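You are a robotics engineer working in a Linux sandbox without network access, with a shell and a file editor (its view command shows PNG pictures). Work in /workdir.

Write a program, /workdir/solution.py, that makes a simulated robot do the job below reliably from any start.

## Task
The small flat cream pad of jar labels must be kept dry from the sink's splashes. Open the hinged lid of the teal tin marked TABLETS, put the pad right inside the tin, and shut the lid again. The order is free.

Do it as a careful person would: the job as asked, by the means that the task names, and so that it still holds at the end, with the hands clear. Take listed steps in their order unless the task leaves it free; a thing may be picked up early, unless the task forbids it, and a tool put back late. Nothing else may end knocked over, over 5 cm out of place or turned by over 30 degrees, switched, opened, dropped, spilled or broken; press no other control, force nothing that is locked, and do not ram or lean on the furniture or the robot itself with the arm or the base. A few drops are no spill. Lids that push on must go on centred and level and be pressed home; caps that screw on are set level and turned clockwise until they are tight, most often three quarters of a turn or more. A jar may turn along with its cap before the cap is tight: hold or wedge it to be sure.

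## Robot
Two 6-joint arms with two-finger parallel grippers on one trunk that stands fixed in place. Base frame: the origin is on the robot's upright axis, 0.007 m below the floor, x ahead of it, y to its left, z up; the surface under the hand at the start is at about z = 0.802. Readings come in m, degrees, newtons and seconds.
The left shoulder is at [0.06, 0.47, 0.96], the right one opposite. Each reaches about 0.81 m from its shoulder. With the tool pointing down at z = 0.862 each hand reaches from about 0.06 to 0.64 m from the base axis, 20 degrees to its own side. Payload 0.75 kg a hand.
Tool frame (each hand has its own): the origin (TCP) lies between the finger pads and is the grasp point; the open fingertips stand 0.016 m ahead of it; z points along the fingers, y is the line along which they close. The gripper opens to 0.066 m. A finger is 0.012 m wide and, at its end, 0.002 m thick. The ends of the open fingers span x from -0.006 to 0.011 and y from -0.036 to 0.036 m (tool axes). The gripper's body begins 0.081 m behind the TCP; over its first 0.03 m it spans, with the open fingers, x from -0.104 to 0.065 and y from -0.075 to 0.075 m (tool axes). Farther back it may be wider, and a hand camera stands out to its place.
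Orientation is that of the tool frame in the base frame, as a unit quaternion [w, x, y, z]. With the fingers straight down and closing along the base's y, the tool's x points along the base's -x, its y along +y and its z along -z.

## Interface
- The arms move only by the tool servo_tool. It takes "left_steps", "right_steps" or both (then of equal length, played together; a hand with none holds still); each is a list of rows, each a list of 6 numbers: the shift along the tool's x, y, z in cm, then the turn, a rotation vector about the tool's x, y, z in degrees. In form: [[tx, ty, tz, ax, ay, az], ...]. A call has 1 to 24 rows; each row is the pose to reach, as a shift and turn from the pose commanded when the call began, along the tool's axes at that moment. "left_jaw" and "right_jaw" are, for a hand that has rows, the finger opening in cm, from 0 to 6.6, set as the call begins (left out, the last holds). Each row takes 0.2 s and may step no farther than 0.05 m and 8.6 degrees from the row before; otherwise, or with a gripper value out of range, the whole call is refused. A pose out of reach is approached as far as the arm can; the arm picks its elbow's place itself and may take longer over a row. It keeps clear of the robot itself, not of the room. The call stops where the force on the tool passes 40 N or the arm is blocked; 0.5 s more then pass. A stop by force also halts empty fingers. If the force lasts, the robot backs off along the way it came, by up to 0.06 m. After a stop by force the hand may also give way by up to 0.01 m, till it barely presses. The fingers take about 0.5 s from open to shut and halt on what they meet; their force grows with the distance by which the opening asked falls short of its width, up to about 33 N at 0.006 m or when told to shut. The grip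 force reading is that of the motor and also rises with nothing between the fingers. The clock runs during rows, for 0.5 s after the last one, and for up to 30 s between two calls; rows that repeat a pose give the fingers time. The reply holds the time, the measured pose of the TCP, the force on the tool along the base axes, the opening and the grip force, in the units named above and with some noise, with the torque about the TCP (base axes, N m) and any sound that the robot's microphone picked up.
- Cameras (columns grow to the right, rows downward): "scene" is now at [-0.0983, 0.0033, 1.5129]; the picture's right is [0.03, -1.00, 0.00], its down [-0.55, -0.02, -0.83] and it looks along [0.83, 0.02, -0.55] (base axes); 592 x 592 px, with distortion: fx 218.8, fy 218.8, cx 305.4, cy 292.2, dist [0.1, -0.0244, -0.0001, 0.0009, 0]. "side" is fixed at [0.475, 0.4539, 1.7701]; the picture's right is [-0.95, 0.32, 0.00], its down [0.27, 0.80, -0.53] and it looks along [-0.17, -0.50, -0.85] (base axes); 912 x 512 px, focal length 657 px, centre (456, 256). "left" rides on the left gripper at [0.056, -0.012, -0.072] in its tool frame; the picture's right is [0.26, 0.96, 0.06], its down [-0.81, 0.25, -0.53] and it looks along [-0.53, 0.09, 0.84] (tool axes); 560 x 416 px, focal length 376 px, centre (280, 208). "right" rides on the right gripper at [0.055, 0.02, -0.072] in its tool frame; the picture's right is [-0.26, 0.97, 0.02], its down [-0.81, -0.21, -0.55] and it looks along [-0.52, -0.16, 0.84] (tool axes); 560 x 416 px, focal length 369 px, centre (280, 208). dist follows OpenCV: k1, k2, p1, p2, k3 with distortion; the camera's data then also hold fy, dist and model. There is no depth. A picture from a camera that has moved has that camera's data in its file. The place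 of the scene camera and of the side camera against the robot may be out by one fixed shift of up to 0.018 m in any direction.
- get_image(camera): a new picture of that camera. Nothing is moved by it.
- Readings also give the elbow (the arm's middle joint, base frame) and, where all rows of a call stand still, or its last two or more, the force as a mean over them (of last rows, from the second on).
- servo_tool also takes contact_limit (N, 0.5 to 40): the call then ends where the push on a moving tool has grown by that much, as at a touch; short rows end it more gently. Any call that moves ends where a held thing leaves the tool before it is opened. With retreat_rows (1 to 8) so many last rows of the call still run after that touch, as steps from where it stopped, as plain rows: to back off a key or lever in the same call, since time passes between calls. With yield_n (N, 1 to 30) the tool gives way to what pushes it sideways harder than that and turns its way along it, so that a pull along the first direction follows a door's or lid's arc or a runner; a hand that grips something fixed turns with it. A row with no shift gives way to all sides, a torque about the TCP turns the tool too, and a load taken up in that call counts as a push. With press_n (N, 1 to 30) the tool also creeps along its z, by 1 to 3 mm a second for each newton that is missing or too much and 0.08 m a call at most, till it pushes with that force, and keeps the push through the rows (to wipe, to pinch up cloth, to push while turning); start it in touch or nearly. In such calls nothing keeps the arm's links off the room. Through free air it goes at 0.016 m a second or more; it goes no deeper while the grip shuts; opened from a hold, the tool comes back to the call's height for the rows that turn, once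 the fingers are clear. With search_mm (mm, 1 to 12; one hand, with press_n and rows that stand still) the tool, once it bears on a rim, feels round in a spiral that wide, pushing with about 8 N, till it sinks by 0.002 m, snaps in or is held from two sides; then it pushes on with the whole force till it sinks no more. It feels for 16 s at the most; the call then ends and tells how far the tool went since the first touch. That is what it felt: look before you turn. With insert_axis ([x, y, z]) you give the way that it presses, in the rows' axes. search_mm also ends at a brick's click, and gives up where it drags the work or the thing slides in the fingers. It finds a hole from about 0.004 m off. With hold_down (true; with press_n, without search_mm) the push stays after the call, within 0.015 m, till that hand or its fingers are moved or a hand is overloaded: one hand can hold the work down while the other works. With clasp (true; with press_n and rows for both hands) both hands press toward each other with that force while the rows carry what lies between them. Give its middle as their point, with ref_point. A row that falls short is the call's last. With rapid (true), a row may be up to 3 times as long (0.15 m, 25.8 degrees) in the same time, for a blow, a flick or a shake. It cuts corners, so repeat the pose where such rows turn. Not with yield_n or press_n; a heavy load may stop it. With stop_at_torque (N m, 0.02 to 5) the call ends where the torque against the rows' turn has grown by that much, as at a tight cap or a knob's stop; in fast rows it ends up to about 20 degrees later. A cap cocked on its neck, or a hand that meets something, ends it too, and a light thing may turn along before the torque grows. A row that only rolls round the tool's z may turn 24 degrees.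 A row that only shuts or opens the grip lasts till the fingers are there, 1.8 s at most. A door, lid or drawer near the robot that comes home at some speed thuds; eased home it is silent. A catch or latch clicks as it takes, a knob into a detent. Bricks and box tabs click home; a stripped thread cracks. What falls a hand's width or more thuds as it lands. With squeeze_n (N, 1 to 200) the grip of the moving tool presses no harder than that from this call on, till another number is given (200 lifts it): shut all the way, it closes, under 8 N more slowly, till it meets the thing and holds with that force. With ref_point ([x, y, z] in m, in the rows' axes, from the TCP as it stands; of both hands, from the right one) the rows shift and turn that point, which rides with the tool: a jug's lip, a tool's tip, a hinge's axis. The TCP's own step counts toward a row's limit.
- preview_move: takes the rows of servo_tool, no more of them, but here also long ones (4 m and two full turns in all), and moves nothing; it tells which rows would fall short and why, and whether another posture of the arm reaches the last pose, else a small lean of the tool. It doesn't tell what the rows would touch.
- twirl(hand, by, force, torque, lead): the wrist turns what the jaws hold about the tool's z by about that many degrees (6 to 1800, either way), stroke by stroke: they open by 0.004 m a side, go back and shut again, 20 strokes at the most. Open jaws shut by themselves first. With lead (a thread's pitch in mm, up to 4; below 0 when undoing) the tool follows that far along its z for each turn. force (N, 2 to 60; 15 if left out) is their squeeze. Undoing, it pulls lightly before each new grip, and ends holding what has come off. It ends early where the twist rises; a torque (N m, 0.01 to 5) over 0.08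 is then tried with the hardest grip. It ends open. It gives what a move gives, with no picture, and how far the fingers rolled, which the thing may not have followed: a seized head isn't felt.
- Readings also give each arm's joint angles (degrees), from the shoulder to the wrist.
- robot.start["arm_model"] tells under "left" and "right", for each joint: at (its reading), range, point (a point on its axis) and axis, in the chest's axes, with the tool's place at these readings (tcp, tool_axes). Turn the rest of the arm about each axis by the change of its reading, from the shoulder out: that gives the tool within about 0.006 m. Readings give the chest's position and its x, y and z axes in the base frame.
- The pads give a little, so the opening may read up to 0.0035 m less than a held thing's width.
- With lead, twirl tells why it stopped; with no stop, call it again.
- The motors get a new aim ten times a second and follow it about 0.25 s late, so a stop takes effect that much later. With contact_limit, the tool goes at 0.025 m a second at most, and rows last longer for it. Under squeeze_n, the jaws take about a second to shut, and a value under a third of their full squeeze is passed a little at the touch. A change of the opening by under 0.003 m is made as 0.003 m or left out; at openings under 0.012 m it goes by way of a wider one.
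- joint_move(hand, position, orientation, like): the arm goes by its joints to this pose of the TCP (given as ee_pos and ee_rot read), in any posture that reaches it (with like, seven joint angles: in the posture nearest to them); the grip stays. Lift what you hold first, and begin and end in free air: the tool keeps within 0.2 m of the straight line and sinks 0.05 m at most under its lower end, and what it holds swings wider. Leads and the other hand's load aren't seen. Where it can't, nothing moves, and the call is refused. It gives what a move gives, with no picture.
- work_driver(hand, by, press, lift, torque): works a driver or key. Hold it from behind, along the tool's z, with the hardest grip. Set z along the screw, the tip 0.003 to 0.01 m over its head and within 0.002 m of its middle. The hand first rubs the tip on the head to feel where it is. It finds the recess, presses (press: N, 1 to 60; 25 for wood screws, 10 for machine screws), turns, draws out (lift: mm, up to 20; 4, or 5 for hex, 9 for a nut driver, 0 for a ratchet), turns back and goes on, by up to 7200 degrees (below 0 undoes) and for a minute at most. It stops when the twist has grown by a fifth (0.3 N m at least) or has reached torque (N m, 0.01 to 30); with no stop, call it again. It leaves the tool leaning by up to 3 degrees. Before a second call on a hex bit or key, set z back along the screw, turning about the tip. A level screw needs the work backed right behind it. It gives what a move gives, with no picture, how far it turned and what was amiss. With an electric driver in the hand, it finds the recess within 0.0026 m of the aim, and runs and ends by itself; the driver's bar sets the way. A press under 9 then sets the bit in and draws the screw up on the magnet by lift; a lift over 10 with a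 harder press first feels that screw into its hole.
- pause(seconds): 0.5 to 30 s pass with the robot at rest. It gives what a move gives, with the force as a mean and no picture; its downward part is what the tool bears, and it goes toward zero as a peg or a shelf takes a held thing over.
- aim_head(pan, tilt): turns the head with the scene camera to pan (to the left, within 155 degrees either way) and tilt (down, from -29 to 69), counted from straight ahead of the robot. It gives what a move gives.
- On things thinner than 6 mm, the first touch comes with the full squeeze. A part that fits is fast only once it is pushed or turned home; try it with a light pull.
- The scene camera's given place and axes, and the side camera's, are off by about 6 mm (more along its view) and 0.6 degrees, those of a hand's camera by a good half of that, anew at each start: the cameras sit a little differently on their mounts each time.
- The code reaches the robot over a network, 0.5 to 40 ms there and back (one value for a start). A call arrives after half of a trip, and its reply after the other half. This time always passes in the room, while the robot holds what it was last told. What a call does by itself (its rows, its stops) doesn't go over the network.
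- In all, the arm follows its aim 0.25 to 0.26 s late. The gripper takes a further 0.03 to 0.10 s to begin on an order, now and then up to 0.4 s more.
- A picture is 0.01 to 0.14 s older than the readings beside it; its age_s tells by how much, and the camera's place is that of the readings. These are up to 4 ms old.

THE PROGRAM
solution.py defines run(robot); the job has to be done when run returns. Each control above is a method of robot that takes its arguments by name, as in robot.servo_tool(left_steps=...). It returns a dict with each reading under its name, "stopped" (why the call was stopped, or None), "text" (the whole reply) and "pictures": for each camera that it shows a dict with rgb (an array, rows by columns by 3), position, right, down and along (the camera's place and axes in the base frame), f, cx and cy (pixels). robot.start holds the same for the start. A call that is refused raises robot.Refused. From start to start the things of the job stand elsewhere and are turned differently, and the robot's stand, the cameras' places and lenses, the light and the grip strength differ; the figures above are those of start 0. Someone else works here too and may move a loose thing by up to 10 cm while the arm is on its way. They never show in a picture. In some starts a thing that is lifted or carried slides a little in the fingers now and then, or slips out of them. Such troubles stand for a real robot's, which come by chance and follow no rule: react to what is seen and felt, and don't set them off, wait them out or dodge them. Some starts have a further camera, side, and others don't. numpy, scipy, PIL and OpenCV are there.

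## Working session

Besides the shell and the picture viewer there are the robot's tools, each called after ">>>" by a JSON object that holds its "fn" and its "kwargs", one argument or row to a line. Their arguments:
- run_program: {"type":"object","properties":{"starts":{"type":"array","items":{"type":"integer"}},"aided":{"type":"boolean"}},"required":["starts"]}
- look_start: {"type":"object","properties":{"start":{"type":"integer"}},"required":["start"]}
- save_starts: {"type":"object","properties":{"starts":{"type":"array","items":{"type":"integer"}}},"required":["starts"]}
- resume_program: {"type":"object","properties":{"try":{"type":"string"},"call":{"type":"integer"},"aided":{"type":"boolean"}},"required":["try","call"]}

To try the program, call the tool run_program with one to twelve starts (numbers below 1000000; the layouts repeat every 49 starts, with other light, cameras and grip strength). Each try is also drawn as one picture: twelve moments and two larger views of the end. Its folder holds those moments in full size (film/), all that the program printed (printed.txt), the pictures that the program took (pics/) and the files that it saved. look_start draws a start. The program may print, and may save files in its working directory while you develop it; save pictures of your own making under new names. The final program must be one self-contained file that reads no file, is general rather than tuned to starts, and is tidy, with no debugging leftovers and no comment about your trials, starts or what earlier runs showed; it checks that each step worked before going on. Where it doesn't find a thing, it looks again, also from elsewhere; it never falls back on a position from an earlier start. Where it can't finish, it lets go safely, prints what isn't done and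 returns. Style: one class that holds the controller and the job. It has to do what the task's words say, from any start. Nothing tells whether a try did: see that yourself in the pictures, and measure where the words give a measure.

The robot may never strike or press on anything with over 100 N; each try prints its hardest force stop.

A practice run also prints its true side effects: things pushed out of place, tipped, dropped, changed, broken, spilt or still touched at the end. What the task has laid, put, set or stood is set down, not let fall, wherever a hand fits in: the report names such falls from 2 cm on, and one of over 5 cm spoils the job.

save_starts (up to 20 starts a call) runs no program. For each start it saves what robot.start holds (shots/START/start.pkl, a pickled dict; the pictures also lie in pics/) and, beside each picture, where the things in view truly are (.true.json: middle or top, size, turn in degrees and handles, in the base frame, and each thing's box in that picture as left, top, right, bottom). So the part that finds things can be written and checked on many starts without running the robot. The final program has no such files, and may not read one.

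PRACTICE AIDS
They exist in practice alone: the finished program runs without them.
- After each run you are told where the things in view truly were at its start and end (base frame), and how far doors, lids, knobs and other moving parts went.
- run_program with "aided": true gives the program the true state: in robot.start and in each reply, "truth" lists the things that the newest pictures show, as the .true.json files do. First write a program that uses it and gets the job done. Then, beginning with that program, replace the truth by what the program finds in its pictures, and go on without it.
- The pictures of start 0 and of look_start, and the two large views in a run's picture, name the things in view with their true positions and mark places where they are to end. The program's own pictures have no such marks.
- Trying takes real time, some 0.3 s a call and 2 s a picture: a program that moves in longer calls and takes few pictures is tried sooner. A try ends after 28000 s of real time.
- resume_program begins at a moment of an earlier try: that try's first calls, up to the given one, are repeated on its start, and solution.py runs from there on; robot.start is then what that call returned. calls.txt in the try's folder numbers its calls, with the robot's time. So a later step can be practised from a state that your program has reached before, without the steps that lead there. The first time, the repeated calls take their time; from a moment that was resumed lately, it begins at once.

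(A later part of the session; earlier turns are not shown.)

```bash
cd /workdir && cat src/b_arm.py src/d_plan.py
```

```text
class LabelsIntoTin:
    """The arms' controller, the estimate of the scene and the job."""

    def __init__(self, robot):
        self.robot = robot
        self.reading = robot.start
        self.random = np.random.default_rng(0)
        self.seen = set()
        self.tin_place = None
        self.front_votes = 0
        self.stiff = self.released = self.pad_inside = self.shut = False
        self.dbg = {}  # DEV
        self.pushing = {}

        self.x = np.zeros(UNKNOWNS)
        spread = np.full(UNKNOWNS, 0.01)
        for hand in HANDS:
            spread[OFFSETS[hand]] = np.array([1.2, 1.2, 1.5, 2, 2, 3.5]) * DEG
            spread[MOUNT[hand]] = [0.004] * 3 + [0.35 * DEG] * 3
        spread[MOUNT["scene"]] = [0.008] * 3 + [0.6 * DEG] * 3
        self.x[COUNTER] = 0.91
        self.P = np.diag(spread ** 2)

        self.bracket = {hand: np.linalg.inv(self.read_tool(hand))
                        @ self.camera_frame(robot.start["pictures"][hand]) for hand in HANDS}
        self.lead = {hand: np.zeros(6) for hand in HANDS}
        self.friction = {hand: np.ones(6) for hand in HANDS}
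        self.friction_doubt = {hand: np.tile(np.diag([DEG ** 2, 0.1]), (6, 1, 1)) for hand in HANDS}
        self.command = {hand: self.read_joints(hand) - self.dead_band(self.read_joints(hand))[0]
                        for hand in HANDS}

    # ---------------------------------------------------------------- arms

    def read_tool(self, hand):
        """The tool's frame as the motors read it."""
        angles = np.delete(self.reading[f"{hand}_joint angles"], 2) * DEG
        angles[[0, 3, 5]] *= -SIDE[hand]
        tool = forward(hand, angles + [0, ARM_CRANK, -ARM_CRANK, 0, 0, 0])
        tool[:3, 3] = self.reading[f"{hand}_ee_pos"]
        return tool

    def read_joints(self, hand):
        return inverse(hand, self.read_tool(hand))

    def joints(self, hand):
        """Where the joints truly are, as far as the cameras have shown."""
        return self.read_joints(hand) + self.x[OFFSETS[hand]]

    def tool(self, hand):
        return forward(hand, self.joints(hand))

    def jaw(self, hand):
        return self.reading[f"{hand}_gripper_width"]

    @staticmethod
    def dead_band(q):
        """How far each joint sags off its command, and half the play that friction leaves it."""
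        reach = UPPER_ARM * np.sin(q[1]) + FOREARM * np.sin(q[1] + q[2])
        return (np.array([0, 4.8 * (reach - 0.22), 0, 0, 0, 0]) * DEG,
                np.array([0.15, 0.2 + 2.1 * reach, 0.45, 0.3, 0.12, 0.12]) * DEG)

    def learn_friction(self, hand, travel):
        """Correct each joint's believed command and friction by where a free move ended."""
        q = self.read_joints(hand)
        sag, play = self.dead_band(q)
        lag = play * self.lead[hand]
        surprise = q - (self.command[hand] + sag - self.friction[hand] * lag)
        change = np.zeros((6, 2))
        for j, doubt in enumerate(self.friction_doubt[hand]):
            doubt[0, 0] += DEG ** 2 * (0.002 + min(travel, 0.5))
            slope = np.array([1, -lag[j]])
            noise = 0.07 * DEG + 2 * play[j] * (abs(self.lead[hand][j]) < 1)
            gain = doubt @ slope / (slope @ doubt @ slope + noise ** 2)
            change[j] = gain * surprise[j]
            doubt -= np.outer(gain, slope @ doubt)
        self.command[hand] = self.command[hand] + change[:, 0]
        self.friction[hand] = np.clip(self.friction[hand] + change[:, 1], 0.3, 2)

    def lose_command(self, hand):
        """After the robot has changed its command by itself, take the measured pose for it."""
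        self.command[hand] = self.read_joints(hand)
        self.lead[hand] = np.zeros(6)
        self.friction_doubt[hand][:, 0, 0] += (3 * DEG) ** 2
        self.pushing.pop(hand, None)

    def aim(self, hand):
        """Where a move begins: at the arm's pose or, while it pushes, at its last goal."""
        return self.pushing.get(hand, self.read_joints(hand)) + self.x[OFFSETS[hand]]

    def commands(self, hand, path, moving):
        """The commands that make up for the joints' sag, and for their friction if they are to move."""
        path = path - self.x[OFFSETS[hand]]
        commands = [self.command[hand]]
        for before, q in zip(path, path[1:]):
            self.lead[hand] = moving * np.clip(self.lead[hand] + (q - before) / (0.04 * DEG), -1, 1)
            sag, play = self.dead_band(q)
            commands.append(q - sag + self.friction[hand] * play * self.lead[hand])
        return commands

    def drive(self, goals, step=0.035, free=True, steady=None, **options):
        """Move each hand named in goals through its true joint angles. False if the move was stopped."""
        starts = {hand: self.tool(hand) for hand in goals}
        path = subdivide(np.stack([[self.aim(hand), *goals[hand]] for hand in goals], 1),
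                         step, min(6 * DEG, 250 * DEG * step))
        commands = np.stack([self.commands(hand, path[:, i], hand != steady) for i, hand in enumerate(goals)], 1)
        done = self.send(list(goals), subdivide(commands, 0.048, 8.3 * DEG)[1:], **options)

        for hand, start in starts.items():
            moved, turned = distance(start, self.tool(hand))
            travel = moved + 0.2 * turned
            self.loosen(OFFSETS[hand], JOINT_DRIFT * np.sqrt(min(travel + 0.01, 0.5)))
            self.pushing.pop(hand, None)
            if done and free:
                self.learn_friction(hand, travel)
            elif done:
                self.pushing[hand] = goals[hand][-1] - self.x[OFFSETS[hand]]
        return done

    def send(self, hands, commands, jaws=None, **options):
        """Play joint commands (rows by hands) through servo_tool."""
        options.update({f"{hand}_jaw": round(100 * jaw, 2) for hand, jaw in (jaws or {}).items()})
        for first in range(0, len(commands), 24):
            for hand, chunk in zip(hands, np.swapaxes(commands[first:first + 24], 0, 1)):
                steps = np.linalg.inv(forward(hand, self.command[hand])) @ forward(hand, chunk)
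                turns = Rotation.from_matrix(steps[:, :3, :3]).as_rotvec(degrees=True)
                options[f"{hand}_steps"] = np.c_[100 * steps[:, :3, 3], turns].tolist()
                self.command[hand] = chunk[-1]
            self.reading = self.robot.servo_tool(**options)
            if self.reading["stopped"]:
                for hand in hands:
                    self.lose_command(hand)
                return False
        return True

    def grip(self, hand, jaw, rows=3, **options):
        """Set the fingers' opening with the arm at rest."""
        self.send([hand], np.tile(self.command[hand], (rows, 1, 1)), {hand: jaw}, **options)

    def straight(self, hand, goal):
        """The joint path that takes the tool straight to a frame."""
        start = forward(hand, self.aim(hand))
        count = int(distance(start, goal)[0] / 0.02) + 1
        tools = forward(hand, np.linspace(self.aim(hand), inverse(hand, goal), count + 1)[1:])
        tools[:, :3, 3] = np.linspace(start[:3, 3], goal[:3, 3], count + 1)[1:]
        return inverse(hand, tools)

    def line(self, hand, goal, step=0.01, **options):
        return self.drive({hand: self.straight(hand, goal)}, step, **options)

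    def withdraw(self, goals):
        """Move tools straight off what they touch, also if that sets off a stop."""
        for _ in range(3):
            paths = {hand: self.straight(hand, goal) for hand, goal in goals.items()}
            rows = min(map(len, paths.values()))
            if self.drive({hand: path[-rows:] for hand, path in paths.items()}, 0.01):
                return
        raise Trouble("an arm is held up")

    def settle(self, hand, goal, tolerance=0.001):
        """Correct the tool's pose until it is on the goal; gives the distance left."""
        for _ in range(4):
            moved, turned = distance(self.tool(hand), goal)
            if moved < tolerance and turned < 10 * tolerance or not self.line(hand, goal):
                break
        return distance(self.tool(hand), goal)[0]


    # ---------------------------------------------------------------- planning

    def room(self):
        """The counter, the sink, the space left to the tap, the fryer, its two handles and the trunk."""
        return [block(self.frame("fryer"), *bounds) for bounds in ROOM] + [block(np.eye(4), *TRUNK)]

    def loose_pad(self):
        """The pad, unless it is in the tin."""
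        return [] if self.pad_inside else [block(self.frame("pad"), PAD_CORNERS.min(0), PAD_CORNERS.max(0))]

    def tin_body(self):
        return [block(self.frame("tin"), BODY_CORNERS.min(0), BODY_CORNERS.max(0))]

    def tin_walls(self):
        x, y = TIN_DEPTH / 2, TIN_WIDTH / 2
        return [block(self.frame("tin") @ turn(2, angle), low, (x, y, TIN_HEIGHT))
                for angle in (0, np.pi) for low in ((x - TIN_WALL, -y, 0), (-x, y - TIN_WALL, 0))]

    def tin_lid(self, angle):
        """The lid and its tab at an angle."""
        return [block(self.lid_frame(angle), part.min(0), part.max(0)) for part in (LID_CORNERS, TAB_CORNERS)]

    def tin(self):
        return self.tin_body() + self.tin_lid(self.x[LID])

    def open_tin(self):
        return self.tin_walls() + self.tin_lid(self.x[LID])

    def space(self, hand, q, jaw, boxes, other=None):
        """How far an arm keeps from the room, the given boxes and the other arm."""
        balls = arm_balls(hand, q, jaw)
        others = arm_balls(OTHER[hand], home(OTHER[hand]) if other is None else other, JAW_OPEN)
        return np.minimum(clearance(balls, self.room() + boxes), apart(balls, others) - 0.015)

    def margin(self, hand, q, jaw, boxes, other=None, wanted=0.01):
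        """What the worst of some poses (trials by poses) lacks of the wanted space or of the joints' range."""
        margin = 0.1 * ease(q).min(1) - 0.1 * (np.abs(np.diff(q, axis=1)) > np.pi / 2).any((1, 2))
        usable = margin > 0
        space = self.space(hand, q[usable], jaw, boxes, other)
        lack = np.minimum(space - wanted, 0) + 3 * np.clip(space - 0.002, -0.005, 0)
        margin[usable] = np.minimum(margin[usable] - 0.008, 0) + lack.min(1) + 0.2 * lack.mean(1)
        margin[~usable] -= 0.07
        return margin

    @staticmethod
    def comfort(q):
        """A small bonus for a bent elbow and wrist, where the arm is stiffer and feels better."""
        return 0.005 * (np.minimum(q[..., 2] - 75 * DEG, 0) + 2 * np.minimum(q[..., 4] - 30 * DEG, 0)).min(1)

    def best(self, rate, low, high, count=1500, enough=np.inf):
        """The best rating in a range of parameters, and those parameters, by differential evolution."""
        trials = self.random.uniform(low, high, (count, len(low)))
        scores = np.concatenate([rate(batch) for batch in np.array_split(trials, count // 100)])
        for size in np.linspace(count / 30 + 20, 20, 7 * len(low)).astype(int):
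            order = np.argsort(-scores)[:size]
            trials, scores = trials[order], scores[order]
            if scores[0] > enough or scores[0] - scores[-1] < 1e-4:
                break
            leader, a, b = (trials[self.random.integers(top, size=size)] for top in (size // 6, size, size))
            step = self.random.uniform(0.4, 0.9, (size, 1)) * (leader - trials + a - b)
            children = (trials + step * (self.random.random(step.shape) < 0.85)).clip(low, high)
            rated = rate(children)
            trials, scores = np.where((rated > scores)[:, None], children, trials), np.maximum(rated, scores)
        return scores.max(), trials[scores.argmax()]

    def choose(self, plan, task):
        """The hand that has the better plan for a task, and that plan; a hand that is out already is preferred."""
        plans = {hand: plan(hand) for hand in HANDS}
        hand = max(HANDS, key=lambda hand: plans[hand][0] - 0.0015 * self.parked(hand))
        self.note(task, hand, [round(1e3 * float(p[0])) for p in plans.values()], plans[hand][1:])  # DEV
        if plans[hand][0] < -0.025:
            raise Trouble(f"no hand can {task}")
        return hand, *plans[hand][1:]

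    def parked(self, hand):
        return np.abs(self.joints(hand) - home(hand)).max() < 8 * DEG

    def park(self, hand):
        if not self.parked(hand):
            self.travel(hand, home(hand), 0.035)

    def route(self, hand, start, goal, wanted):
        """A short joint path that keeps clear of everything, by the wanted space where its ends allow it."""
        def space(q):
            return self.space(hand, q, self.jaw(hand), self.tin() + self.loose_pad(), self.joints(OTHER[hand]))

        def paths(p):
            path = start + (goal - start) * np.c_[0 * p[:, 0], p[:, :2], 0 * p[:, 0] + 1][..., None]
            path[:, 1:3, :3] += p[:, 2:].reshape(-1, 2, 3)
            path[:, 1:3] = path[:, 1:3].clip(JOINT_LOW, JOINT_HIGH)
            return path

        def poses(path):
            return np.concatenate([np.linspace(path[:, i], path[:, i + 1], count, False, axis=1)
                                   for i, count in enumerate((7, 14, 7))], 1)

        def rate(p):
            q = poses(paths(p))
            tips = forward(hand, q)[..., :3, 3]
            way = np.linalg.norm(tips[:, :, None] - forward(hand, ends)[:, :3, 3], axis=-1)
            lack = (space(q) - np.minimum((at_ends + 0.2 * way).min(-1), wanted)).clip(None, 0)
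            detour = np.linalg.norm(np.diff(tips, axis=1), axis=-1).sum(1) - way[:, 0, 1]
            return lack.min(1) + lack.mean(1) - 0.02 * detour

        ends = np.array([start, goal])
        at_ends, p = space(ends), np.r_[0.25, 0.75, np.zeros(6)]
        if rate(p[None])[0] < -0.003:
            p = self.best(rate, [0, 0.7] + [-0.4] * 6, [0.3, 1] + [0.4] * 6, 120, -0.003)[1]
        path = paths(p[None])
        if space(poses(path)).min() < min(0.004, at_ends.min() - 0.003):
            raise Trouble(f"the {hand} arm found no free way")
        return path[0, 1:]

    def travel(self, hand, goal, wanted=0.025):
        """Take an arm through free air to joint angles."""
        if not self.drive({hand: self.route(hand, self.joints(hand), goal, wanted)}):
            raise Trouble(f"the {hand} arm was stopped on its way")

    def viewpoint(self, hand, thing, near):
        """Joint angles near the given ones at which the hand's camera sees all of a thing."""
        corners = np.vstack(self.parts(thing, None, self.x)[:2])
        middle = (corners.min(0) + corners.max(0)) / 2
        reach = 0.16 + np.linalg.norm(corners - middle, axis=1).max()
        screens = self.room()[3:] + self.open_tin()

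        def joints(p):
            eyes = shift(*middle) @ pointing(*p.T[:3]) @ shift(z=-reach * p[:, 3]) @ turn(0, -10 * DEG)
            return inverse(hand, eyes @ np.linalg.inv(self.bracket[hand]))[:, None], eyes[:, None, :3, 3]

        def rate(p):
            q, eyes = joints(p)
            score = self.margin(hand, q, JAW_OPEN, self.tin(), self.joints(OTHER[hand]), 0.05)
            if thing == "pad":
                rays = np.linspace(corners, eyes, 30, axis=2)
                score -= 0.05 * (clearance((rays, 0.003), screens) < 0).mean(1)
            elif self.front_votes < 1:
                score += 0.03 * np.abs(np.cos(p[:, 0] - placing(self.frame("tin"))[2]) * np.sin(p[:, 1]))
            return score - 0.004 * np.linalg.norm(q[:, 0] - near, axis=1) - 0.01 * p[:, 3]

        steep = (0, 0.7) if thing == "pad" else (0.4, 1.05)
        p = self.best(rate, [-np.pi, steep[0], -np.pi, 1], [np.pi, steep[1], np.pi, 1.6], 600)[1]
        return joints(p[None])[0][0, 0].clip(JOINT_LOW, JOINT_HIGH)
```

```bash
cd /workdir && cat src/f_pad.py src/g_job.py
```

```text
    # ---------------------------------------------------------------- the pad

    @staticmethod
    def grasping(p):
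        """Tools, in the pad's frame, that take it across its width."""
        flip, tilt, along = columns(p[..., :3])
        return shift(along) @ standing(pointing(0, tilt, np.pi * (flip > 0)))

    @staticmethod
    def above(tool, way):
        """Tools drawn back from the pad: first upward, then also along their fingers."""
        back = 0.55 * np.maximum(way - 0.01, 0)
        return shift(z=way - back) @ tool @ shift(z=-back)

    def laying(self, p):
        """Frames of the pad just above the tablets."""
        x, y, yaw, pitch, roll, hover = columns(p[..., 3:])
        pad = turn(2, yaw) @ turn(1, pitch) @ turn(0, roll)
        height = np.maximum(0.002 - lowest(carry(pad, PAD_CORNERS))[..., 2], 0.013 * hover)
        return self.frame("tin") @ shift(x, y, TABLETS_TOP + height) @ pad

    def carrying(self, hand, p):
        """Tools that carry the pad in a straight line, just high enough to pass the tin's rim."""
        ends = []
        for pad in (self.frame("pad"), self.laying(p)):
            lift = self.x[COUNTER] + CARRYING_HEIGHT - lowest(carry(pad, PAD_CORNERS))[..., 2]
            ends.append(shift(z=np.maximum(lift, 0.01)) @ pad @ self.grasping(p))
        tools = forward(hand, np.linspace(*inverse(hand, np.array(ends)), 7, axis=-2))
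        tools[..., :3, 3] = np.linspace(*ends, 7, axis=-3)[..., :3, 3]
        underside = lowest(carry(tools @ np.linalg.inv(self.grasping(p[..., None, :])), PAD_CORNERS))[..., 2]
        return shift(z=np.maximum(self.x[COUNTER] + CARRYING_HEIGHT - underside, 0)) @ tools

    def plan_transfer(self, hand, lid):
        """A grasp and a place in the tin."""
        def rate(p):
            grasp, place, way = self.grasping(p[:, None]), self.laying(p[:, None]), self.carrying(hand, p)
            tools = [self.above(self.frame("pad") @ grasp, np.array([0.05, 0.01])), way,
                     shift(z=np.array([0.02, 0])) @ place @ grasp]
            q = inverse(hand, np.concatenate(tools, 1))
            pads = carry(way @ np.linalg.inv(grasp), PAD_BALLS[:, :3]), PAD_BALLS[:, 3]
            free = clearance(pads, self.tin_lid(lid) + self.room()[3:6]).min(1)
            corners = np.abs(carry(np.linalg.inv(self.frame("tin")) @ place, PAD_CORNERS))[..., :2]
            inside = ([TIN_DEPTH / 2, TIN_WIDTH / 2] - corners).min((1, 2, 3)) - TIN_WALL
            fall = place[:, 0, 2, 3] - self.x[COUNTER] - TABLETS_TOP
            return (self.margin(hand, q, JAW_OPEN, self.tin_walls() + self.tin_lid(lid), wanted=0.008)
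                    + 0.5 * self.comfort(q) + 2 * np.minimum(free - 0.008, 0)
                    + np.minimum(inside - 0.008, 0) + 0.1 * np.minimum(inside - 0.016, 0)
                    - 0.1 * fall + 2 * np.minimum(0.016 - fall, 0) - 0.002 * p[:, 1] ** 4 - 6 * p[:, 2] ** 2)

        return self.best(rate, -TRANSFER_RANGE, TRANSFER_RANGE, 4000)

    def check_grip(self, hand):
        if abs(self.jaw(hand) - PAD_SIZE[1]) > 0.004:
            raise Trouble("the pad isn't between the fingers")

    def pick(self, hand, p):
        """Grip the pad where it lies."""
        def tool(way):
            return self.above(self.frame("pad") @ self.grasping(p), way)

        self.inspect(hand, "pad", inverse(hand, tool(0)))
        self.travel(hand, inverse(hand, tool(0.05)))
        self.look(hand, "pad")
        self.line(hand, tool(0.014))
        self.look(hand, "pad")
        self.settle(hand, tool(0.009), 0.0015)
        self.line(hand, tool(-0.005 if self.x[POISE][0] > PAD_SIZE[2] else -0.002), 0.005, free=False)
        self.probe('down', {hand: tool(0)})  # DEV
        self.grip(hand, 0, 6, squeeze_n=SQUEEZE)

    def bring(self, hand, p):
        """Carry the gripped pad down into the tin, or back to where it lay if something is in the way."""
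        start, goal, way = self.tool(hand), self.laying(p) @ self.grasping(p), self.carrying(hand, p)
        self.check_grip(hand)
        done = (self.line(hand, way[0], 0.02) and self.drive({hand: inverse(hand, way[1:])}, 0.025)
                and self.line(hand, goal, free=False))
        self.probe('lay', {hand: goal})  # DEV
        self.check_grip(hand)
        if not done or distance(self.tool(hand), goal)[0] > 0.016:
            for tool in (*way[distance(way, self.tool(hand))[0].argmin()::-1], start):
                self.withdraw({hand: tool})
            raise Trouble("something is in the pad's way")

    def transfer(self):
        """Put the pad into the open tin."""
        hand, p = self.choose(lambda hand: self.plan_transfer(hand, self.x[LID]), "put the pad into the tin")
        self.park(OTHER[hand])
        self.inspect(hand, "tin", inverse(hand, self.laying(p) @ self.grasping(p)))
        self.pick(hand, p)
        try:
            self.bring(hand, p)
        finally:
            self.grip(hand, JAW_LOOSE, 2, squeeze_n=200)
            self.withdraw({hand: shift(z=0.045) @ self.tool(hand)})
            self.grip(hand, JAW_OPEN, 1)
        self.suppose("pad", self.laying(np.r_[p[:6], 0, 0, 0]))
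        self.inspect(hand, "tin")
        self.inspect(hand, "pad")
        self.check_pad()
        if not self.pad_inside:
            raise Trouble("the pad isn't right inside the tin")

    def check_pad(self):
        """With both just seen, tell whether all of the pad is in the open tin and under its rim."""
        corners = carry(np.linalg.inv(self.frame("tin")) @ self.frame("pad"), PAD_CORNERS)
        self.pad_inside = self.lid_up() and bool((np.abs(corners) < BODY_CORNERS.max(0) + [0.002, 0.002, 0]).all())
        self.note('inside', self.pad_inside, np.round(np.abs(corners).max(0) * 1000))  # DEV

    def sliding(self, p, goal):
        """Tools whose half-open fingertips stand on the pad as it slides to a frame."""
        along, across, heading, tilt = columns(p[..., None, :])
        x, y = columns(PAD_SIZE[:2] / 2 - 0.009 - JAW_SLIDING / 2 * np.abs(turn(2, heading)[..., :2, 1]))
        pads = shift(*np.linspace(0, (goal - self.frame("pad"))[:2, 3], 6).T) @ self.frame("pad")
        return pads @ shift(along * x, across * y, PAD_SIZE[2]) @ standing(pointing(heading, tilt))

    def open_spot(self):
        """The frame that the pad can best be slid to: off the tin, the fryer and the counter's edges."""
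        pad = np.linalg.inv(self.frame("fryer")) @ self.frame("pad")
        spots = grid(range(-200, -139, 20), range(-160, 121, 20), (0,), 0)[:, :2]
        x, y = columns(np.linspace(pad[:2, 3], spots, 7)[1:])
        pads = self.frame("fryer") @ shift(x, y) @ turn(2, placing(pad)[2])
        free = clearance((carry(pads, PAD_BALLS[:, :3]), PAD_BALLS[:, 3]), self.tin_body())
        score = 30 * free.min(0, initial=0) + 3 * np.minimum(free[-1], 0.07) - np.abs(spots - PAD_SPOT).sum(1)
        return pads[-1, score.argmax()]

    def plan_slide(self, hand, goal):
        def rate(p):
            tools = self.sliding(p, goal)[:, [0, *range(6), 5]]
            q = inverse(hand, self.above(tools, np.array([0.04] + [0] * 6 + [0.04])))
            return (self.margin(hand, q, JAW_SLIDING, self.tin(), wanted=0.005) + 0.3 * self.comfort(q)
                    - 0.001 * (p[:, :2] ** 2).sum(1) - 0.01 * p[:, 3] ** 4)

        return self.best(rate, [-1, -1, -np.pi, -0.65], [1, 1, np.pi, 0.75], 800)

    def slide(self):
        """Slide the pad into the open with two fingertips on its top."""
        def tools():
            return self.sliding(p, goal)

        goal = self.open_spot()
        hand, p = self.choose(lambda hand: self.plan_slide(hand, goal), "slide the pad")
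        self.park(OTHER[hand])
        self.inspect(hand, "pad", inverse(hand, tools()[0]))
        self.grip(hand, JAW_SLIDING)
        self.travel(hand, inverse(hand, self.above(tools()[0], 0.04)))
        self.look(hand, "pad")
        self.settle(hand, shift(z=0.006) @ tools()[0], 0.002)
        path = [q + deflection(q, FINGERTIP * UP, -SLIDING_FORCE * UP) for q in inverse(hand, tools())]
        self.drive({hand: path[:1] * 2 + path}, 0.006, free=False)
        self.probe('slid', {hand: tools()[-1]})  # DEV
        self.suppose("pad", goal)
        for way in (0.01, 0.03):
            self.withdraw({hand: self.above(self.tool(hand), way)})
        self.grip(hand, JAW_OPEN)
        self.inspect(hand, "pad")

    def prospect(self, place, slid):
        """How good the pad's way would be with the tin at a place on the counter, and with the pad slid or not."""
        estimate = self.x.copy(), self.P.copy()
        self.suppose("tin", self.frame("fryer") @ place)
        if slid:
            self.suppose("pad", self.open_spot())
        score = max(self.plan_transfer(hand, self.widest())[0] for hand in HANDS)
        self.x, self.P = estimate
        return score

    def working_spot(self):
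        """Where on the counter the tin is nearest to the middle between the arms and still clear of the pad."""
        spots = shift(TURNING_SPOT[0], np.linspace(TURNING_SPOT[1], -0.07, 9))
        tins = self.frame("fryer") @ spots
        usable = (tins[:, 1, 3] < 0.02) & (distance(tins, self.frame("pad"))[0] > 0.16)
        return spots[usable[1:].cumprod().sum()]

    def arrange(self):
        """If the pad has no good way into the tin, turn the tin towards it, slide it into the open, or both."""
        here = np.linalg.inv(self.frame("fryer")) @ self.frame("tin")
        places = sorted(self.working_spot() @ turn(2, FACINGS), key=lambda place: distance(place, here)[1])
        options, scores = list(product([here] + places, (False, True))), []
        for effort, option in enumerate(options):
            scores.append(self.prospect(*option) - 0.001 * effort)
            if max(scores) > -0.01 - 0.0015 * effort:
                break
        place, slid = options[np.argmax(scores)]
        self.note('arrange', [round(1e3 * s) for s in scores], round(placing(place)[2] / DEG), slid)  # DEV
        self.move_tin(place)
        if slid:
            self.slide()

    # ---------------------------------------------------------------- the job

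    def prepare(self):
        """Learn how the hands' cameras sit from the fingers in their pictures, and clear the head's view."""
        for hand in HANDS:
            picture = self.robot.start["pictures"][hand]
            self.observe("fingers", dict(picture, camera=hand, joints=self.read_joints(hand), jaw=self.jaw(hand)), 0.4)
            self.line(hand, forward(hand, home(hand)), 0.035)

    def survey(self):
        """Find the things with the head's camera, then look at them more closely."""
        things = ["fryer", "tin"] + ["pad"] * (not self.pad_inside)
        for pan, tilt in ((5, 45), (25, 35), (-15, 55)):
            self.robot.aim_head(pan=pan, tilt=tilt)
            view = self.take("scene")
            while things and self.locate(things[0], view):
                things.pop(0)
            if not things:
                break
        if "fryer" not in self.seen:
            raise Trouble("the counter wasn't found")
        self.seek("tin")
        if not self.pad_inside:
            self.seek("pad")
            self.check_pad()

    def seek(self, thing):
        """Look for a thing with the hands' cameras: where it was seen last, in the tin, all over the counter."""
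        places = [self.frame(thing)] * (thing in self.seen)
        if thing == "pad" and self.lid_up():
            places.append(self.frame("tin") @ shift(z=TABLETS_TOP))
        for place in places + [self.frame("fryer") @ shift(-0.15, y) for y in (0.12, -0.02, -0.16)]:
            self.suppose(thing, place)
            hand = "left" if place[1, 3] > -0.04 else "right"
            self.park(OTHER[hand])
            with suppress(Trouble):
                return self.inspect(hand, thing)
        raise Trouble(f"the {thing} wasn't found")

    def caught(self):
        """Whether the catch holds the lid; once released, the lid may rest on it at a small angle."""
        self.released = self.x[LID] > (LID_RESTING if self.released else LID_AJAR)
        return not self.released

    def unlatch(self):
        """Get the lid out of its catch. If the light tin tips instead, wedge it against the sink's rim for that."""
        if not self.stiff:
            self.stiff = True
            self.release_catch(12, 28)
            self.stiff = self.caught()
        for _ in range(2):
            if self.caught():
                self.move_tin(shift(*RIM_SPOT) @ turn(2, -np.pi / 2), 0.02, 8 * DEG)
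                self.release_catch(22, 14)
        if self.caught():
            raise Trouble("the catch holds")

    def put_back(self):
        """Return the tin to where it stood, if it has left that place."""
        if self.tin_place is not None:
            self.overlook()
            self.move_tin(self.tin_place)

    def raise_lid(self):
        if self.caught():
            raise Trouble("the lid has gone back into its catch")
        self.repeat(lambda: self.swing(self.widest()), lambda: self.x[LID] > self.widest() - 8 * DEG,
                    "the lid doesn't stay open")

    def lower_lid(self):
        self.repeat(lambda: self.swing(4 * DEG), lambda: self.x[LID] < 18 * DEG, "the lid doesn't come down")

    def carry_on(self):
        """Do what is left of the job, going by where the pad and the lid are."""
        if not self.pad_inside:
            if self.caught():
                self.unlatch()
                self.put_back()
            self.arrange()
            self.raise_lid()
            self.transfer()
        self.lower_lid()
        self.put_back()
        self.repeat(self.press_home, lambda: self.shut, "the lid doesn't go home")

    @staticmethod
    def repeat(step, worked, complaint, tries=3):
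        for _ in range(tries):
            if not worked():
                step()
        if not worked():
            raise Trouble(complaint)

    def back_off(self):
        """Take both hands away, open."""
        for hand in HANDS * 3:
            with suppress(Trouble, self.robot.Refused):
                self.park(hand)
                if self.jaw(hand) < JAW_OPEN - 0.002:
                    self.grip(hand, JAW_OPEN, squeeze_n=200)

    def work(self):
        self.prepare()
        for _ in range(12):
            try:
                self.survey()
                self.carry_on()
            except (Trouble, self.robot.Refused) as trouble:
                print(f"Trouble: {trouble}.")
                self.note('TROUBLE', trouble)  # DEV
            self.back_off()
            if self.shut:
                return
        print("Not done:", "the lid isn't shut." if self.pad_inside else "the pad isn't in the tin.")
```

```bash
cd /workdir && cat src/e_lid.py; cat tools/dev.py
```

```text
    # ---------------------------------------------------------------- moving the tin

    def mark_tin(self):
        """Remember where on the counter the tin stood before it was first touched."""
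        if self.tin_place is None:
            self.tin_place = np.linalg.inv(self.frame("fryer")) @ self.frame("tin")

    def way(self, goal):
        """Frames of the tin on its way to a goal, by the spot where it has room to turn."""
        counter = self.frame("fryer")
        (x0, y0, first), (x1, y1, last) = placing(np.linalg.inv(counter) @ self.frame("tin")), placing(goal)
        last = first + (last - first + np.pi) % (2 * np.pi) - np.pi
        x, y = TURNING_SPOT if abs(last - first) > 12 * DEG else (x0, y0)
        stops = np.array([(x0, y0, first), (x, y0, first), (x, y, first), (x, y, last), (x, y1, last), (x1, y1, last)])
        done = np.r_[0, np.linalg.norm(np.diff(stops, axis=0) * [1, 1, 0.1], axis=1).cumsum()]
        x, y, yaw = (np.interp(np.linspace(0, done[-1], int(done[-1] / 0.02) + 3), done, c) for c in stops.T)
        return counter @ shift(x, y) @ turn(2, yaw)

    @staticmethod
    def clamping(hand, tin, p):
        """Tools whose lower finger touches a wall of the tin, its outward normal, and the tip's distance from it."""
        face, along, heading, tilt, flip = columns(p)
        depth, width = np.where(face % 2, TIN_WIDTH, TIN_DEPTH), np.where(face % 2, TIN_DEPTH, TIN_WIDTH)
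        wall = (tin @ turn(2, (face + 1 - SIDE[hand]) * np.pi / 2)
                @ shift(depth / 2, SIDE[hand] * along * width, CLAMP_HEIGHT))
        tip = (pointing(SIDE[hand] * heading - placing(wall)[2], tilt, flip * np.pi / 2)
               @ shift(*-FINGER[0].mean(0) * [1, 0, 1]))
        x, _, z = columns(carry(tip, mirrored(FINGER_BALLS[:42, :3], -flip)))
        nearest = np.where(z < TIN_HEIGHT + LID_THICKNESS - CLAMP_HEIGHT, x, 1).min(-1)
        return wall @ shift(-nearest) @ tip @ shift(y=flip * JAW_OPEN / 2), wall[..., :3, 0], -nearest

    def plan_drag(self, goal):
        """A rating, each hand's way to touch the tin, and the share of the way that they can go so."""
        tins = self.way(goal)
        faces = [face for face in range(4) if (tins[0] @ turn(2, face * np.pi / 2))[1, 0] > 0.2]
        p = np.array([[(*spot, *pose) for pose in product(np.linspace(-1.9, -0.7, 7), CLAMP_TILTS, (-1, 1))]
                      for spot in product(faces, (-0.35, -0.27, 0.27, 0.35))])
        scores = {}
        for hand in HANDS:
            tools, _, overhang = self.clamping(hand, tins[:16], p[:, :, None])
            q = inverse(hand, np.stack([tools, tools @ shift(z=-0.04)], -3)).reshape(-1, 2, 6)
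            margins = (self.margin(hand, q, JAW_OPEN, []) + self.comfort(q)).reshape(overhang.shape)
            scores[hand] = np.minimum.accumulate(margins + np.minimum(0.007 - overhang, 0), -1)
        stops = np.arange(len(tins[:16]))
        total = sum(score.max(1) for score in scores.values()) - (stops < 2)
        spot, stop = np.unravel_index((total + 0.0008 * stops + 0.003 * (stops == len(tins) - 1)).argmax(), total.shape)
        return (total[spot, stop], {hand: p[spot, scores[hand][spot, :, stop].argmax()] for hand in HANDS},
                stop / (len(tins) - 1))

    def drag(self, goal):
        """Slide the tin between the fingertips of both hands towards a goal, as far as they reach."""
        def standing_off(hand, back):
            return self.clamping(hand, self.frame("tin"), plans[hand])[0] @ shift(z=-back)

        def squeezing(hand, tins):
            tools, outward, _ = self.clamping(hand, tins, plans[hand])
            path = inverse(hand, shift(*(self.tool(hand) - tools[0])[:2, 3]) @ tools)
            return [q + deflection(q, FINGERTIP * UP, -CLAMP_FORCE * normal) for q, normal in zip(path, outward)]

        score, plans, share = self.plan_drag(goal)
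        self.note('drag', round(1e3 * score), round(share, 2), plans)  # DEV
        if score < -0.025:
            raise Trouble("the hands can't take the tin between them")
        for hand in sorted(HANDS, key=self.parked):
            self.inspect(hand, "tin", inverse(hand, standing_off(hand, 0)))
            self.travel(hand, inverse(hand, standing_off(hand, 0.04)))
        for hand in HANDS:
            self.look(hand, "tin")
            self.settle(hand, standing_off(hand, 0.006), 0.002)
        self.mark_tin()
        tins = self.way(goal)
        tins = tins[:1 + round(share * (len(tins) - 1))]
        for stretch in (tins[:1], tins[:1], tins):
            self.drive({hand: squeezing(hand, stretch) for hand in HANDS}, 0.008, free=False)
            self.probe('dragged', {hand: self.clamping(hand, stretch[-1], plans[hand])[0] for hand in HANDS})  # DEV
        misses = sum(distance(self.clamping(hand, tins, plans[hand])[0], self.tool(hand))[0] for hand in HANDS)
        self.suppose("tin", tins[misses.argmin()])
        self.touched_tin(self.x[LID])
        self.loosen(PLACE["tin"], [0.016, 0.012, 0])
        self.withdraw({hand: self.tool(hand) @ shift(z=-0.04) for hand in HANDS})
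        self.inspect("left", "tin")
        if share > 0.8:
            self.overlook()

    def move_tin(self, goal, way=0.027, angle=16 * DEG):
        """Bring the tin to within a way and an angle of a frame on the counter."""
        def there():
            moved, turned = distance(self.frame("tin"), self.frame("fryer") @ goal)
            return moved < way and turned < angle

        if not there():
            self.lower_lid()
            self.repeat(lambda: self.drag(goal), there, "the tin can't be moved", 7)

    # ---------------------------------------------------------------- the catch

    @staticmethod
    def lever(p):
        """Tools with the lower fingertip's foremost corner at the origin, and how far they rise under the tab."""
        flip, heading, slope, roll, across = columns(p)
        flip = np.copysign(1, flip)
        tool = pointing(np.pi + heading, np.pi / 2 - slope, flip * np.pi / 2 + roll)
        pad = carry(tool, mirrored(FINGER_PAD + [0, JAW_OPEN / 2, 0], -flip))
        corner = lowest(pad, 0)
        x, y, z = columns(pad - corner[..., None, :])
        covered = (x < TAB_OVERHANG - 0.003) & (np.abs(y + across[..., None]) < TAB_WIDTH / 2)
        return shift(y=across) @ shift(*columns(-corner)) @ tool, np.where(covered, z, -0.01).max(-1)

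    def prying(self, p):
        """Tools whose lower finger lies under the tab, with its tip just off the front wall."""
        tool, rise = self.lever(p)
        return self.frame("tin") @ shift(TIN_DEPTH / 2 + 0.003, 0, HINGE[2] + 0.001 - rise) @ tool

    def plan_pry(self, hand):
        def rate(p):
            tool = self.prying(p)
            low = shift(z=-0.006) @ tool
            q = inverse(hand, np.stack([self.beside(low, 0.035, 0), low, shift(z=0.025) @ tool], 1))
            rubbing = clearance(arm_balls(hand, q[:, 1], JAW_OPEN), self.tin_body())
            return (self.margin(hand, q, JAW_OPEN, self.loose_pad()) + self.comfort(q)
                    + 3 * np.minimum(rubbing - 0.002, 0) + 0.03 * (np.abs(tool[:, 2, 1]) - 1)
                    - 0.2 * np.abs(p[:, 4]) - 0.001 * p[:, 1] ** 2)

        return self.best(rate, [-1, -1.25, 0, -0.5, -0.01], [1, 1.25, 0.7, 0.5, 0.01], 800)

    def holding(self, p):
        """Tools with one fingertip on the lid by the hinge and the other finger behind the tin."""
        across, heading, tilt, roll, jaw = columns(p)
        tool = pointing(heading, tilt, roll)
        ahead = np.copysign(1, tool[..., 0, 1] + tool[..., 2, 1])
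        finger = carry(shift(y=jaw / 2), FINGER_BALLS[:, :3])
        front, rear = (carry(tool, mirrored(finger, side)) for side in (ahead, -ahead))
        foot, hook = lowest(front), lowest(rear)
        edge = np.where(rear[..., 2] < foot[..., 2:] + 0.001, rear[..., 0], -0.1).max(-1)
        corner = np.stack([edge, (foot + hook)[..., 1] / 2, foot[..., 2]], -1)
        return (self.lid_frame(0) @ shift(0.001, across, LID_THICKNESS) @ shift(*columns(-corner)) @ tool,
                foot - corner, hook - corner)

    def plan_hold(self, hand, other):
        def rate(p):
            tool, foot, hook = self.holding(p)
            q = inverse(hand, np.stack([tool, self.beside(tool, -0.014, 0.004), self.beside(tool, -0.014, 0.035)], 1))
            fit = (np.abs(foot[:, 0] - 0.011) + np.abs(hook[:, 2] + 0.011)
                   + 0.3 * np.abs(hook[:, 0]) + 0.1 * np.abs(hook[:, 1]))
            return (self.margin(hand, q, 0.03, self.loose_pad(), other) + 2 * self.comfort(q)
                    - 0.1 * np.abs(p[:, 0]) - fit)

        return self.best(rate, [-0.035, -2.4, 0, -np.pi, 0.012], [0.035, 2.4, 1.2, np.pi, 0.04])

    def beside(self, tool, ahead, up):
        """Tools shifted towards the tin's front and upward."""
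        return shift(*self.frame("tin")[:3, :3] @ [ahead, 0, up]) @ tool

    def plan_release(self, hand):
        score, pry = self.plan_pry(hand)
        if score < -0.03:
            return score, pry, None
        holding, hold = self.plan_hold(OTHER[hand], inverse(hand, self.prying(pry)))
        return score + holding, pry, hold

    def release_catch(self, push, press):
        """Lift the tab with one finger, while the other hand pushes the tin's hinge ahead and presses it down."""
        def prying(ahead, up):
            return self.beside(self.prying(pry), ahead, up)

        def holding(ahead, up):
            return self.beside(self.holding(hold)[0], ahead, up)

        hand, pry, hold = self.choose(self.plan_release, "release the catch")
        holder = OTHER[hand]
        self.park(hand)
        self.inspect(holder, "tin", inverse(holder, holding(0, 0)))
        self.travel(holder, inverse(holder, holding(-0.014, 0.035)))
        self.inspect(hand, "tin", inverse(hand, prying(0, 0)))
        self.travel(hand, inverse(hand, prying(0.035, -0.006)))
        self.look(hand, "tin")
        self.look(holder, "tin")
        self.mark_tin()
        self.grip(holder, hold[4])
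        self.settle(holder, holding(-0.012, 0.004))
        self.line(holder, holding(0.001, 0.002), 0.005)
        self.line(holder, holding(0.002, -0.003), 0.005, free=False)
        force = push * self.frame("tin")[:3, 0] - press * UP
        for effort in (0.4, 0.7, 1, 1):
            q = self.joints(holder)
            self.drive({holder: [q + deflection(q, 0.012 * UP, effort * force)]}, 0.006, free=False, steady=holder)
            self.probe(('hold', effort), {holder: holding(0, 0)})  # DEV
        self.suppose("tin", shift(*(self.tool(holder) - holding(0, 0))[:3, 3]) @ self.frame("tin"))
        self.look(hand, "tin")
        self.settle(hand, prying(0.001, -0.006))
        for up in (0.012, 0.02, 0.028, 0.036):
            done = self.line(hand, prying(0, up), 0.004, free=False)
            self.probe(('lift', up), {hand: prying(0, 0), holder: holding(0, 0)})  # DEV
            if not done or self.tool(hand)[2, 3] > prying(0, 0.009)[2, 3]:
                break
        self.withdraw({hand: prying(0, 0.018)})
        self.drive({holder: [self.joints(holder)]}, 0.01, free=False, steady=holder)
        self.withdraw({holder: holding(-0.014, 0.035)})
        self.withdraw({hand: prying(0.002, -0.005)})
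        self.withdraw({hand: prying(0.035, -0.004)})
        self.touched_tin(5 * DEG)
        self.grip(holder, JAW_OPEN)
        self.park(holder)
        self.inspect(hand, "tin")

    def touched_tin(self, angle):
        """Allow for the tin having shifted, with its lid now at about this angle."""
        self.x[LID] = angle
        self.P = forgotten(self.P, LID, 8 * DEG)
        self.suppose("tin", self.frame("tin"))

    # ---------------------------------------------------------------- the lid

    def widest(self):
        """How far to open the lid: past upright as far as the fryer lets it."""
        angles = np.linspace(90 * DEG, LID_OPEN, 9)
        points = carry(self.lid_frame(angles), grid((40, 65, 90, 113), range(-75, 76, 15), (5,), 0)[:, :3])
        return angles[clearance((points, 0), self.room()) > 0].max(initial=angles[0])

    def swinging(self, p, first, last):
        """Tools on the way in, at the lid as one finger swings it, and on the way out; and the lid's angles."""
        share = np.linspace(0, 1, 10)
        angle, sense = first + share * (last - first), np.sign(last - first)
        flip, reach, across, slack = columns(p[:, None, :4])
        flip = np.copysign(1, flip)
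        deeper = np.clip((angle - first - 8 * DEG) / (18 * DEG), 0, 1) if sense > 0 else 1
        tip = (shift(reach + deeper * (reach.clip(0, 0.098) - reach),
                     across + deeper * (across.clip(-0.06, 0.06) - across))
               @ turn(1, angle) @ pointing(*columns(p[:, None, 4:7] + share[:, None] * p[:, None, 7:]))
               @ shift(*-FINGER[0].mean(0) * [1, 0, 1]))
        finger = carry(tip, mirrored(FINGER_BALLS[:, :3], flip))
        rise = np.where(under_lid(finger) > -0.002, sense * finger[..., 2], 0).max(-1)
        face = 0 if sense > 0 else LID_THICKNESS
        tools = shift(z=face - sense * rise) @ tip @ shift(y=-flip * JAW_OPEN / 2)
        inside, away = shift(z=-sense * slack) @ tools[:, :1], shift(z=-sense * 0.015) @ tools[:, -1:]
        way_in = shift(*columns(-inside[..., :2, 2] * np.array([[0.035], [0.012]]))) @ inside
        angle = np.r_[[first] * 3, angle, last]
        return self.lid_frame(angle) @ np.concatenate([way_in, inside, tools, away], 1), angle

    def plan_swing(self, hand, first, last):
        def rate(p):
            tools, angle = self.swinging(p, first, last)
            q = inverse(hand, tools)
            angle[3:-1] += np.sign(last - first) * 6 * DEG
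            boxes = self.tin_body() + self.tin_lid(angle) + self.loose_pad()
            wanted = np.r_[0.01, [0.004] * 3, [0.008] * 10]
            return (self.margin(hand, q, JAW_OPEN, boxes, wanted=wanted) + 0.5 * self.comfort(q)
                    + 2 * np.minimum(under_lid(p[:, 1:3]) - 0.008, 0)
                    + 0.05 * np.minimum(p[:, 1] - 0.098, 0) - 0.0005 * np.abs(p[:, 7:]).sum(1))

        return self.best(rate, [-1, 0.06, -0.07, 0.003, -np.pi, 0, -np.pi, -0.7, -0.7, -0.7],
                         [1, 0.12, 0.07, 0.02, np.pi, 1.6, np.pi, 0.7, 0.7, 0.7], 2500)

    def swing(self, last):
        """Swing the lid to an angle with one finger."""
        def tools():
            return self.swinging(p[None], self.x[LID], last)[0][0]

        hand, p = self.choose(lambda hand: self.plan_swing(hand, self.x[LID], last), "swing the lid")
        self.park(OTHER[hand])
        self.inspect(hand, "tin", inverse(hand, tools()[0]))
        self.travel(hand, inverse(hand, tools()[0]))
        self.look(hand, "tin")
        self.mark_tin()
        self.settle(hand, tools()[1], 0.0015)
        self.drive({hand: inverse(hand, tools()[2:-2])}, 0.01, free=False)
        self.line(hand, tools()[-2], 0.004, free=False)
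        self.probe('swung', {hand: tools()[-2]})  # DEV
        self.withdraw({hand: tools()[-1]})
        self.touched_tin(last)
        self.inspect(hand, "tin")

    def pressing(self, p, angle=0.0):
        """Tools whose shut fingertips stand on the lid."""
        reach, across, heading, tilt, roll = columns(p)
        return (self.lid_frame(angle) @ shift(reach, across, LID_THICKNESS) @ turn(1, angle)
                @ standing(pointing(heading, tilt, roll)))

    def plan_press(self, hand):
        def rate(p):
            q = inverse(hand, shift(z=np.array([0, 0.04])) @ self.pressing(p)[:, None])
            return (self.margin(hand, q, 0, self.loose_pad()) + 2 * self.comfort(q)
                    + 0.1 * (p[:, 0] - 0.098) - 0.03 * np.abs(p[:, 1]) - 0.003 * p[:, 3] ** 2)

        return self.best(rate, [0.06, -0.06, -np.pi, 0, -np.pi], [0.098, 0.06, np.pi, 1.1, np.pi], 800)

    def press_home(self):
        """Press the lid down into its catch."""
        hand, p = self.choose(self.plan_press, "press the lid")
        self.park(OTHER[hand])
        if self.parked(hand):
            self.inspect(hand, "tin", inverse(hand, self.pressing(p)))
        self.travel(hand, inverse(hand, shift(z=0.04) @ self.pressing(p, self.x[LID])))
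        self.look(hand, "tin")
        self.grip(hand, 0)
        self.settle(hand, shift(z=0.008) @ self.pressing(p, self.x[LID]), 0.002)
        q = inverse(hand, self.pressing(p))
        for force in range(5, 31, 5):
            done = self.drive({hand: [q + deflection(q, FINGERTIP * UP, -force * UP)]}, 0.004, free=False)
            clicked = "click" in self.reading["text"]
            self.probe(force, {hand: self.pressing(p)})  # DEV
            if clicked or not done:
                break
        self.withdraw({hand: shift(z=0.04) @ self.pressing(p)})
        self.grip(hand, JAW_OPEN)
        self.touched_tin(DEG)
        self.inspect(hand, "tin")
        self.shut = self.x[LID] < (1.5 if clicked else 0.8) * DEG


import pickle, time
np.set_printoptions(precision=4, suppress=True, linewidth=170)
class Rec:
    def __init__(s, robot):
        s.r = robot; s.start = robot.start; s.log = [robot.start]; s.Refused = robot.Refused; s.truth = {}; s.states = []; s.see(robot.start)
    def see(s, r):
        for t in (r.get('truth') or []):
            if isinstance(t, dict): s.truth[t['name']] = t
    def __getattr__(s, name):
        def f(**k):
            r = getattr(s.r, name)(**k); s.see(r); s.log.append(dict(r, _call=(name, k)))
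            if r.get('stopped'): open('fits.txt', 'a').write(f"{len(s.log) - 1} STOP {r['stopped'][:70]} {r['left_force']} {r['right_force']}\n")
            for l in r.get('text', '').split('\n'):
                if 'sound' in l.lower() or 'heard' in l.lower(): open('fits.txt', 'a').write(f"{len(s.log) - 1} {l}\n")
            return r
        return f
    def tin(s):
        t = s.truth['tablets tin']; l = s.truth['tablets tin lid']
        return np.array([*t['centre'][:2], np.radians(t['yaw'] - 90), np.radians(l['now']), t['foot_top_z'][0]])
    def pad(s):
        t = s.truth['pad of jar labels']; return np.array([*t['centre'][:2], np.radians(t['yaw'])])
def draw(job, d):
    thing, view, x, points, found, miss, clarity = d[:7]
    im = (255 * (view['rgb'][:, :, ::-1] / 255.) ** .7).astype('u1').copy(); k = 1; o = np.zeros(2)
    if view['camera'] == 'scene':
        k = 1 if thing == 'fryer' else 4; o = points.mean(0) - np.array([280, 208]) / k
        im = cv2.warpAffine(im, np.array([[k, 0, -k * o[0]], [0, k, -k * o[1]]]), (560, 416), flags=cv2.INTER_CUBIC)
    for X in job.parts(thing, view, x)[:3]:
        cv2.polylines(im, [cv2.convexHull(((job.project(view, x, X)[0].clip(-4000, 4000) - o) * k * 16).astype('i4'))], True, (0, 0, 255), 1, cv2.LINE_AA, 4)
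    for q, m, c in zip((found - o) * k, miss, clarity):
        if c > 0: cv2.circle(im, tuple(q.round().astype(int)), 1, (0, 255, 0) if abs(m) < 1.6 else (255, 0, 255), -1)
    return im
def note(job, what, *a):
    n = len(job.robot.log) - 1
    if what == 'observe':
        thing, cam, share, x, shares = a; d = job.dbg.get(x.tobytes()); job.dbg = {}
        s = f'{n} {thing}/{cam} {shares}'
        if thing == 'fingers': s += ' mount %s' % np.round(x[MOUNT[cam]][:3] * 1000, 1)
        else:
            s += ' at %.3f %.3f %.0f z0 %.3f lid %.1f' % (*x[PLACE[thing]][:2], x[PLACE[thing]][2] / DEG, x[COUNTER], x[LID] / DEG)
            if thing == 'pad': s += ' poise %s' % np.round(x[POISE] * [1000, 1 / DEG, 1 / DEG])
            if cam in HANDS and d:
                rel = lambda x: (np.linalg.inv(job.frame(thing, x)) @ job.view_tool(d[1], x))[:3, 3]
                s += ' rel %s' % np.round((rel(x) - rel(job.x)) * 1000)
        if d: s += ' S%.0f' % d[7]
        job.last = s; job.im = d and draw(job, d)
        if not hasattr(job, 'offline'):
            open('fits.txt', 'a').write(s + '\n')
            if d: cv2.imwrite(f'fit_{n:03d}_{thing}_{cam}.jpg', job.im)
    elif not hasattr(job, 'offline'): open('fits.txt', 'a').write(' '.join(map(str, (n, what, *a))) + '\n')
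LabelsIntoTin.note = note
def probe(job, tag, goals):
    rec = job.robot; F = job.frame('tin')[:3, :3].T; I = lambda v: ','.join('%.0f' % a for a in v); s = ''
    for h, T in goals.items(): s += f" {h[0]} {I(F @ (job.tool(h) - T)[:3, 3] * 1000)} F {I(F @ job.reading[h + '_force'])} w {job.jaw(h) * 1000:.1f}"
    if rec.truth:
        rec.see(rec.r.get_image(camera='scene')); rec.log.append(dict(_call=('probe', 0))); t = rec.truth['tablets tin']
        s += f" | tin {t['centre']} {t['yaw']} {t.get('tilt', '')} lid {rec.truth['tablets tin lid']['now']}"
    job.note(tag, s)
LabelsIntoTin.probe = probe
def keeping(f):
    def g(job, thing, view):
        if hasattr(job.robot, 'states'): job.robot.states.append(dict(n=len(job.robot.log) - 1, how=f.__name__, thing=thing, view=view, x=job.x.copy(), P=job.P.copy(), votes=job.front_votes, seen=set(job.seen), bracket=job.bracket, reading={k: v for k, v in job.reading.items() if k != 'pictures'}, truth=dict(job.robot.truth)))
        return f(job, thing, view)
    return g
LabelsIntoTin.locate = keeping(LabelsIntoTin.locate); LabelsIntoTin.refine = keeping(LabelsIntoTin.refine)
def run(robot):
    rec = Rec(robot); t0 = time.time(); c0 = time.process_time()
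    try: LabelsIntoTin(rec).work()
    finally:
        pickle.dump(rec.states, open('states.pkl', 'wb')); pickle.dump(rec.log, open('log.pkl', 'wb')); open('fits.txt', 'a').write('%d calls %.0f s cpu %.0f\n' % (len(rec.log), time.time() - t0, time.process_time() - c0))
```

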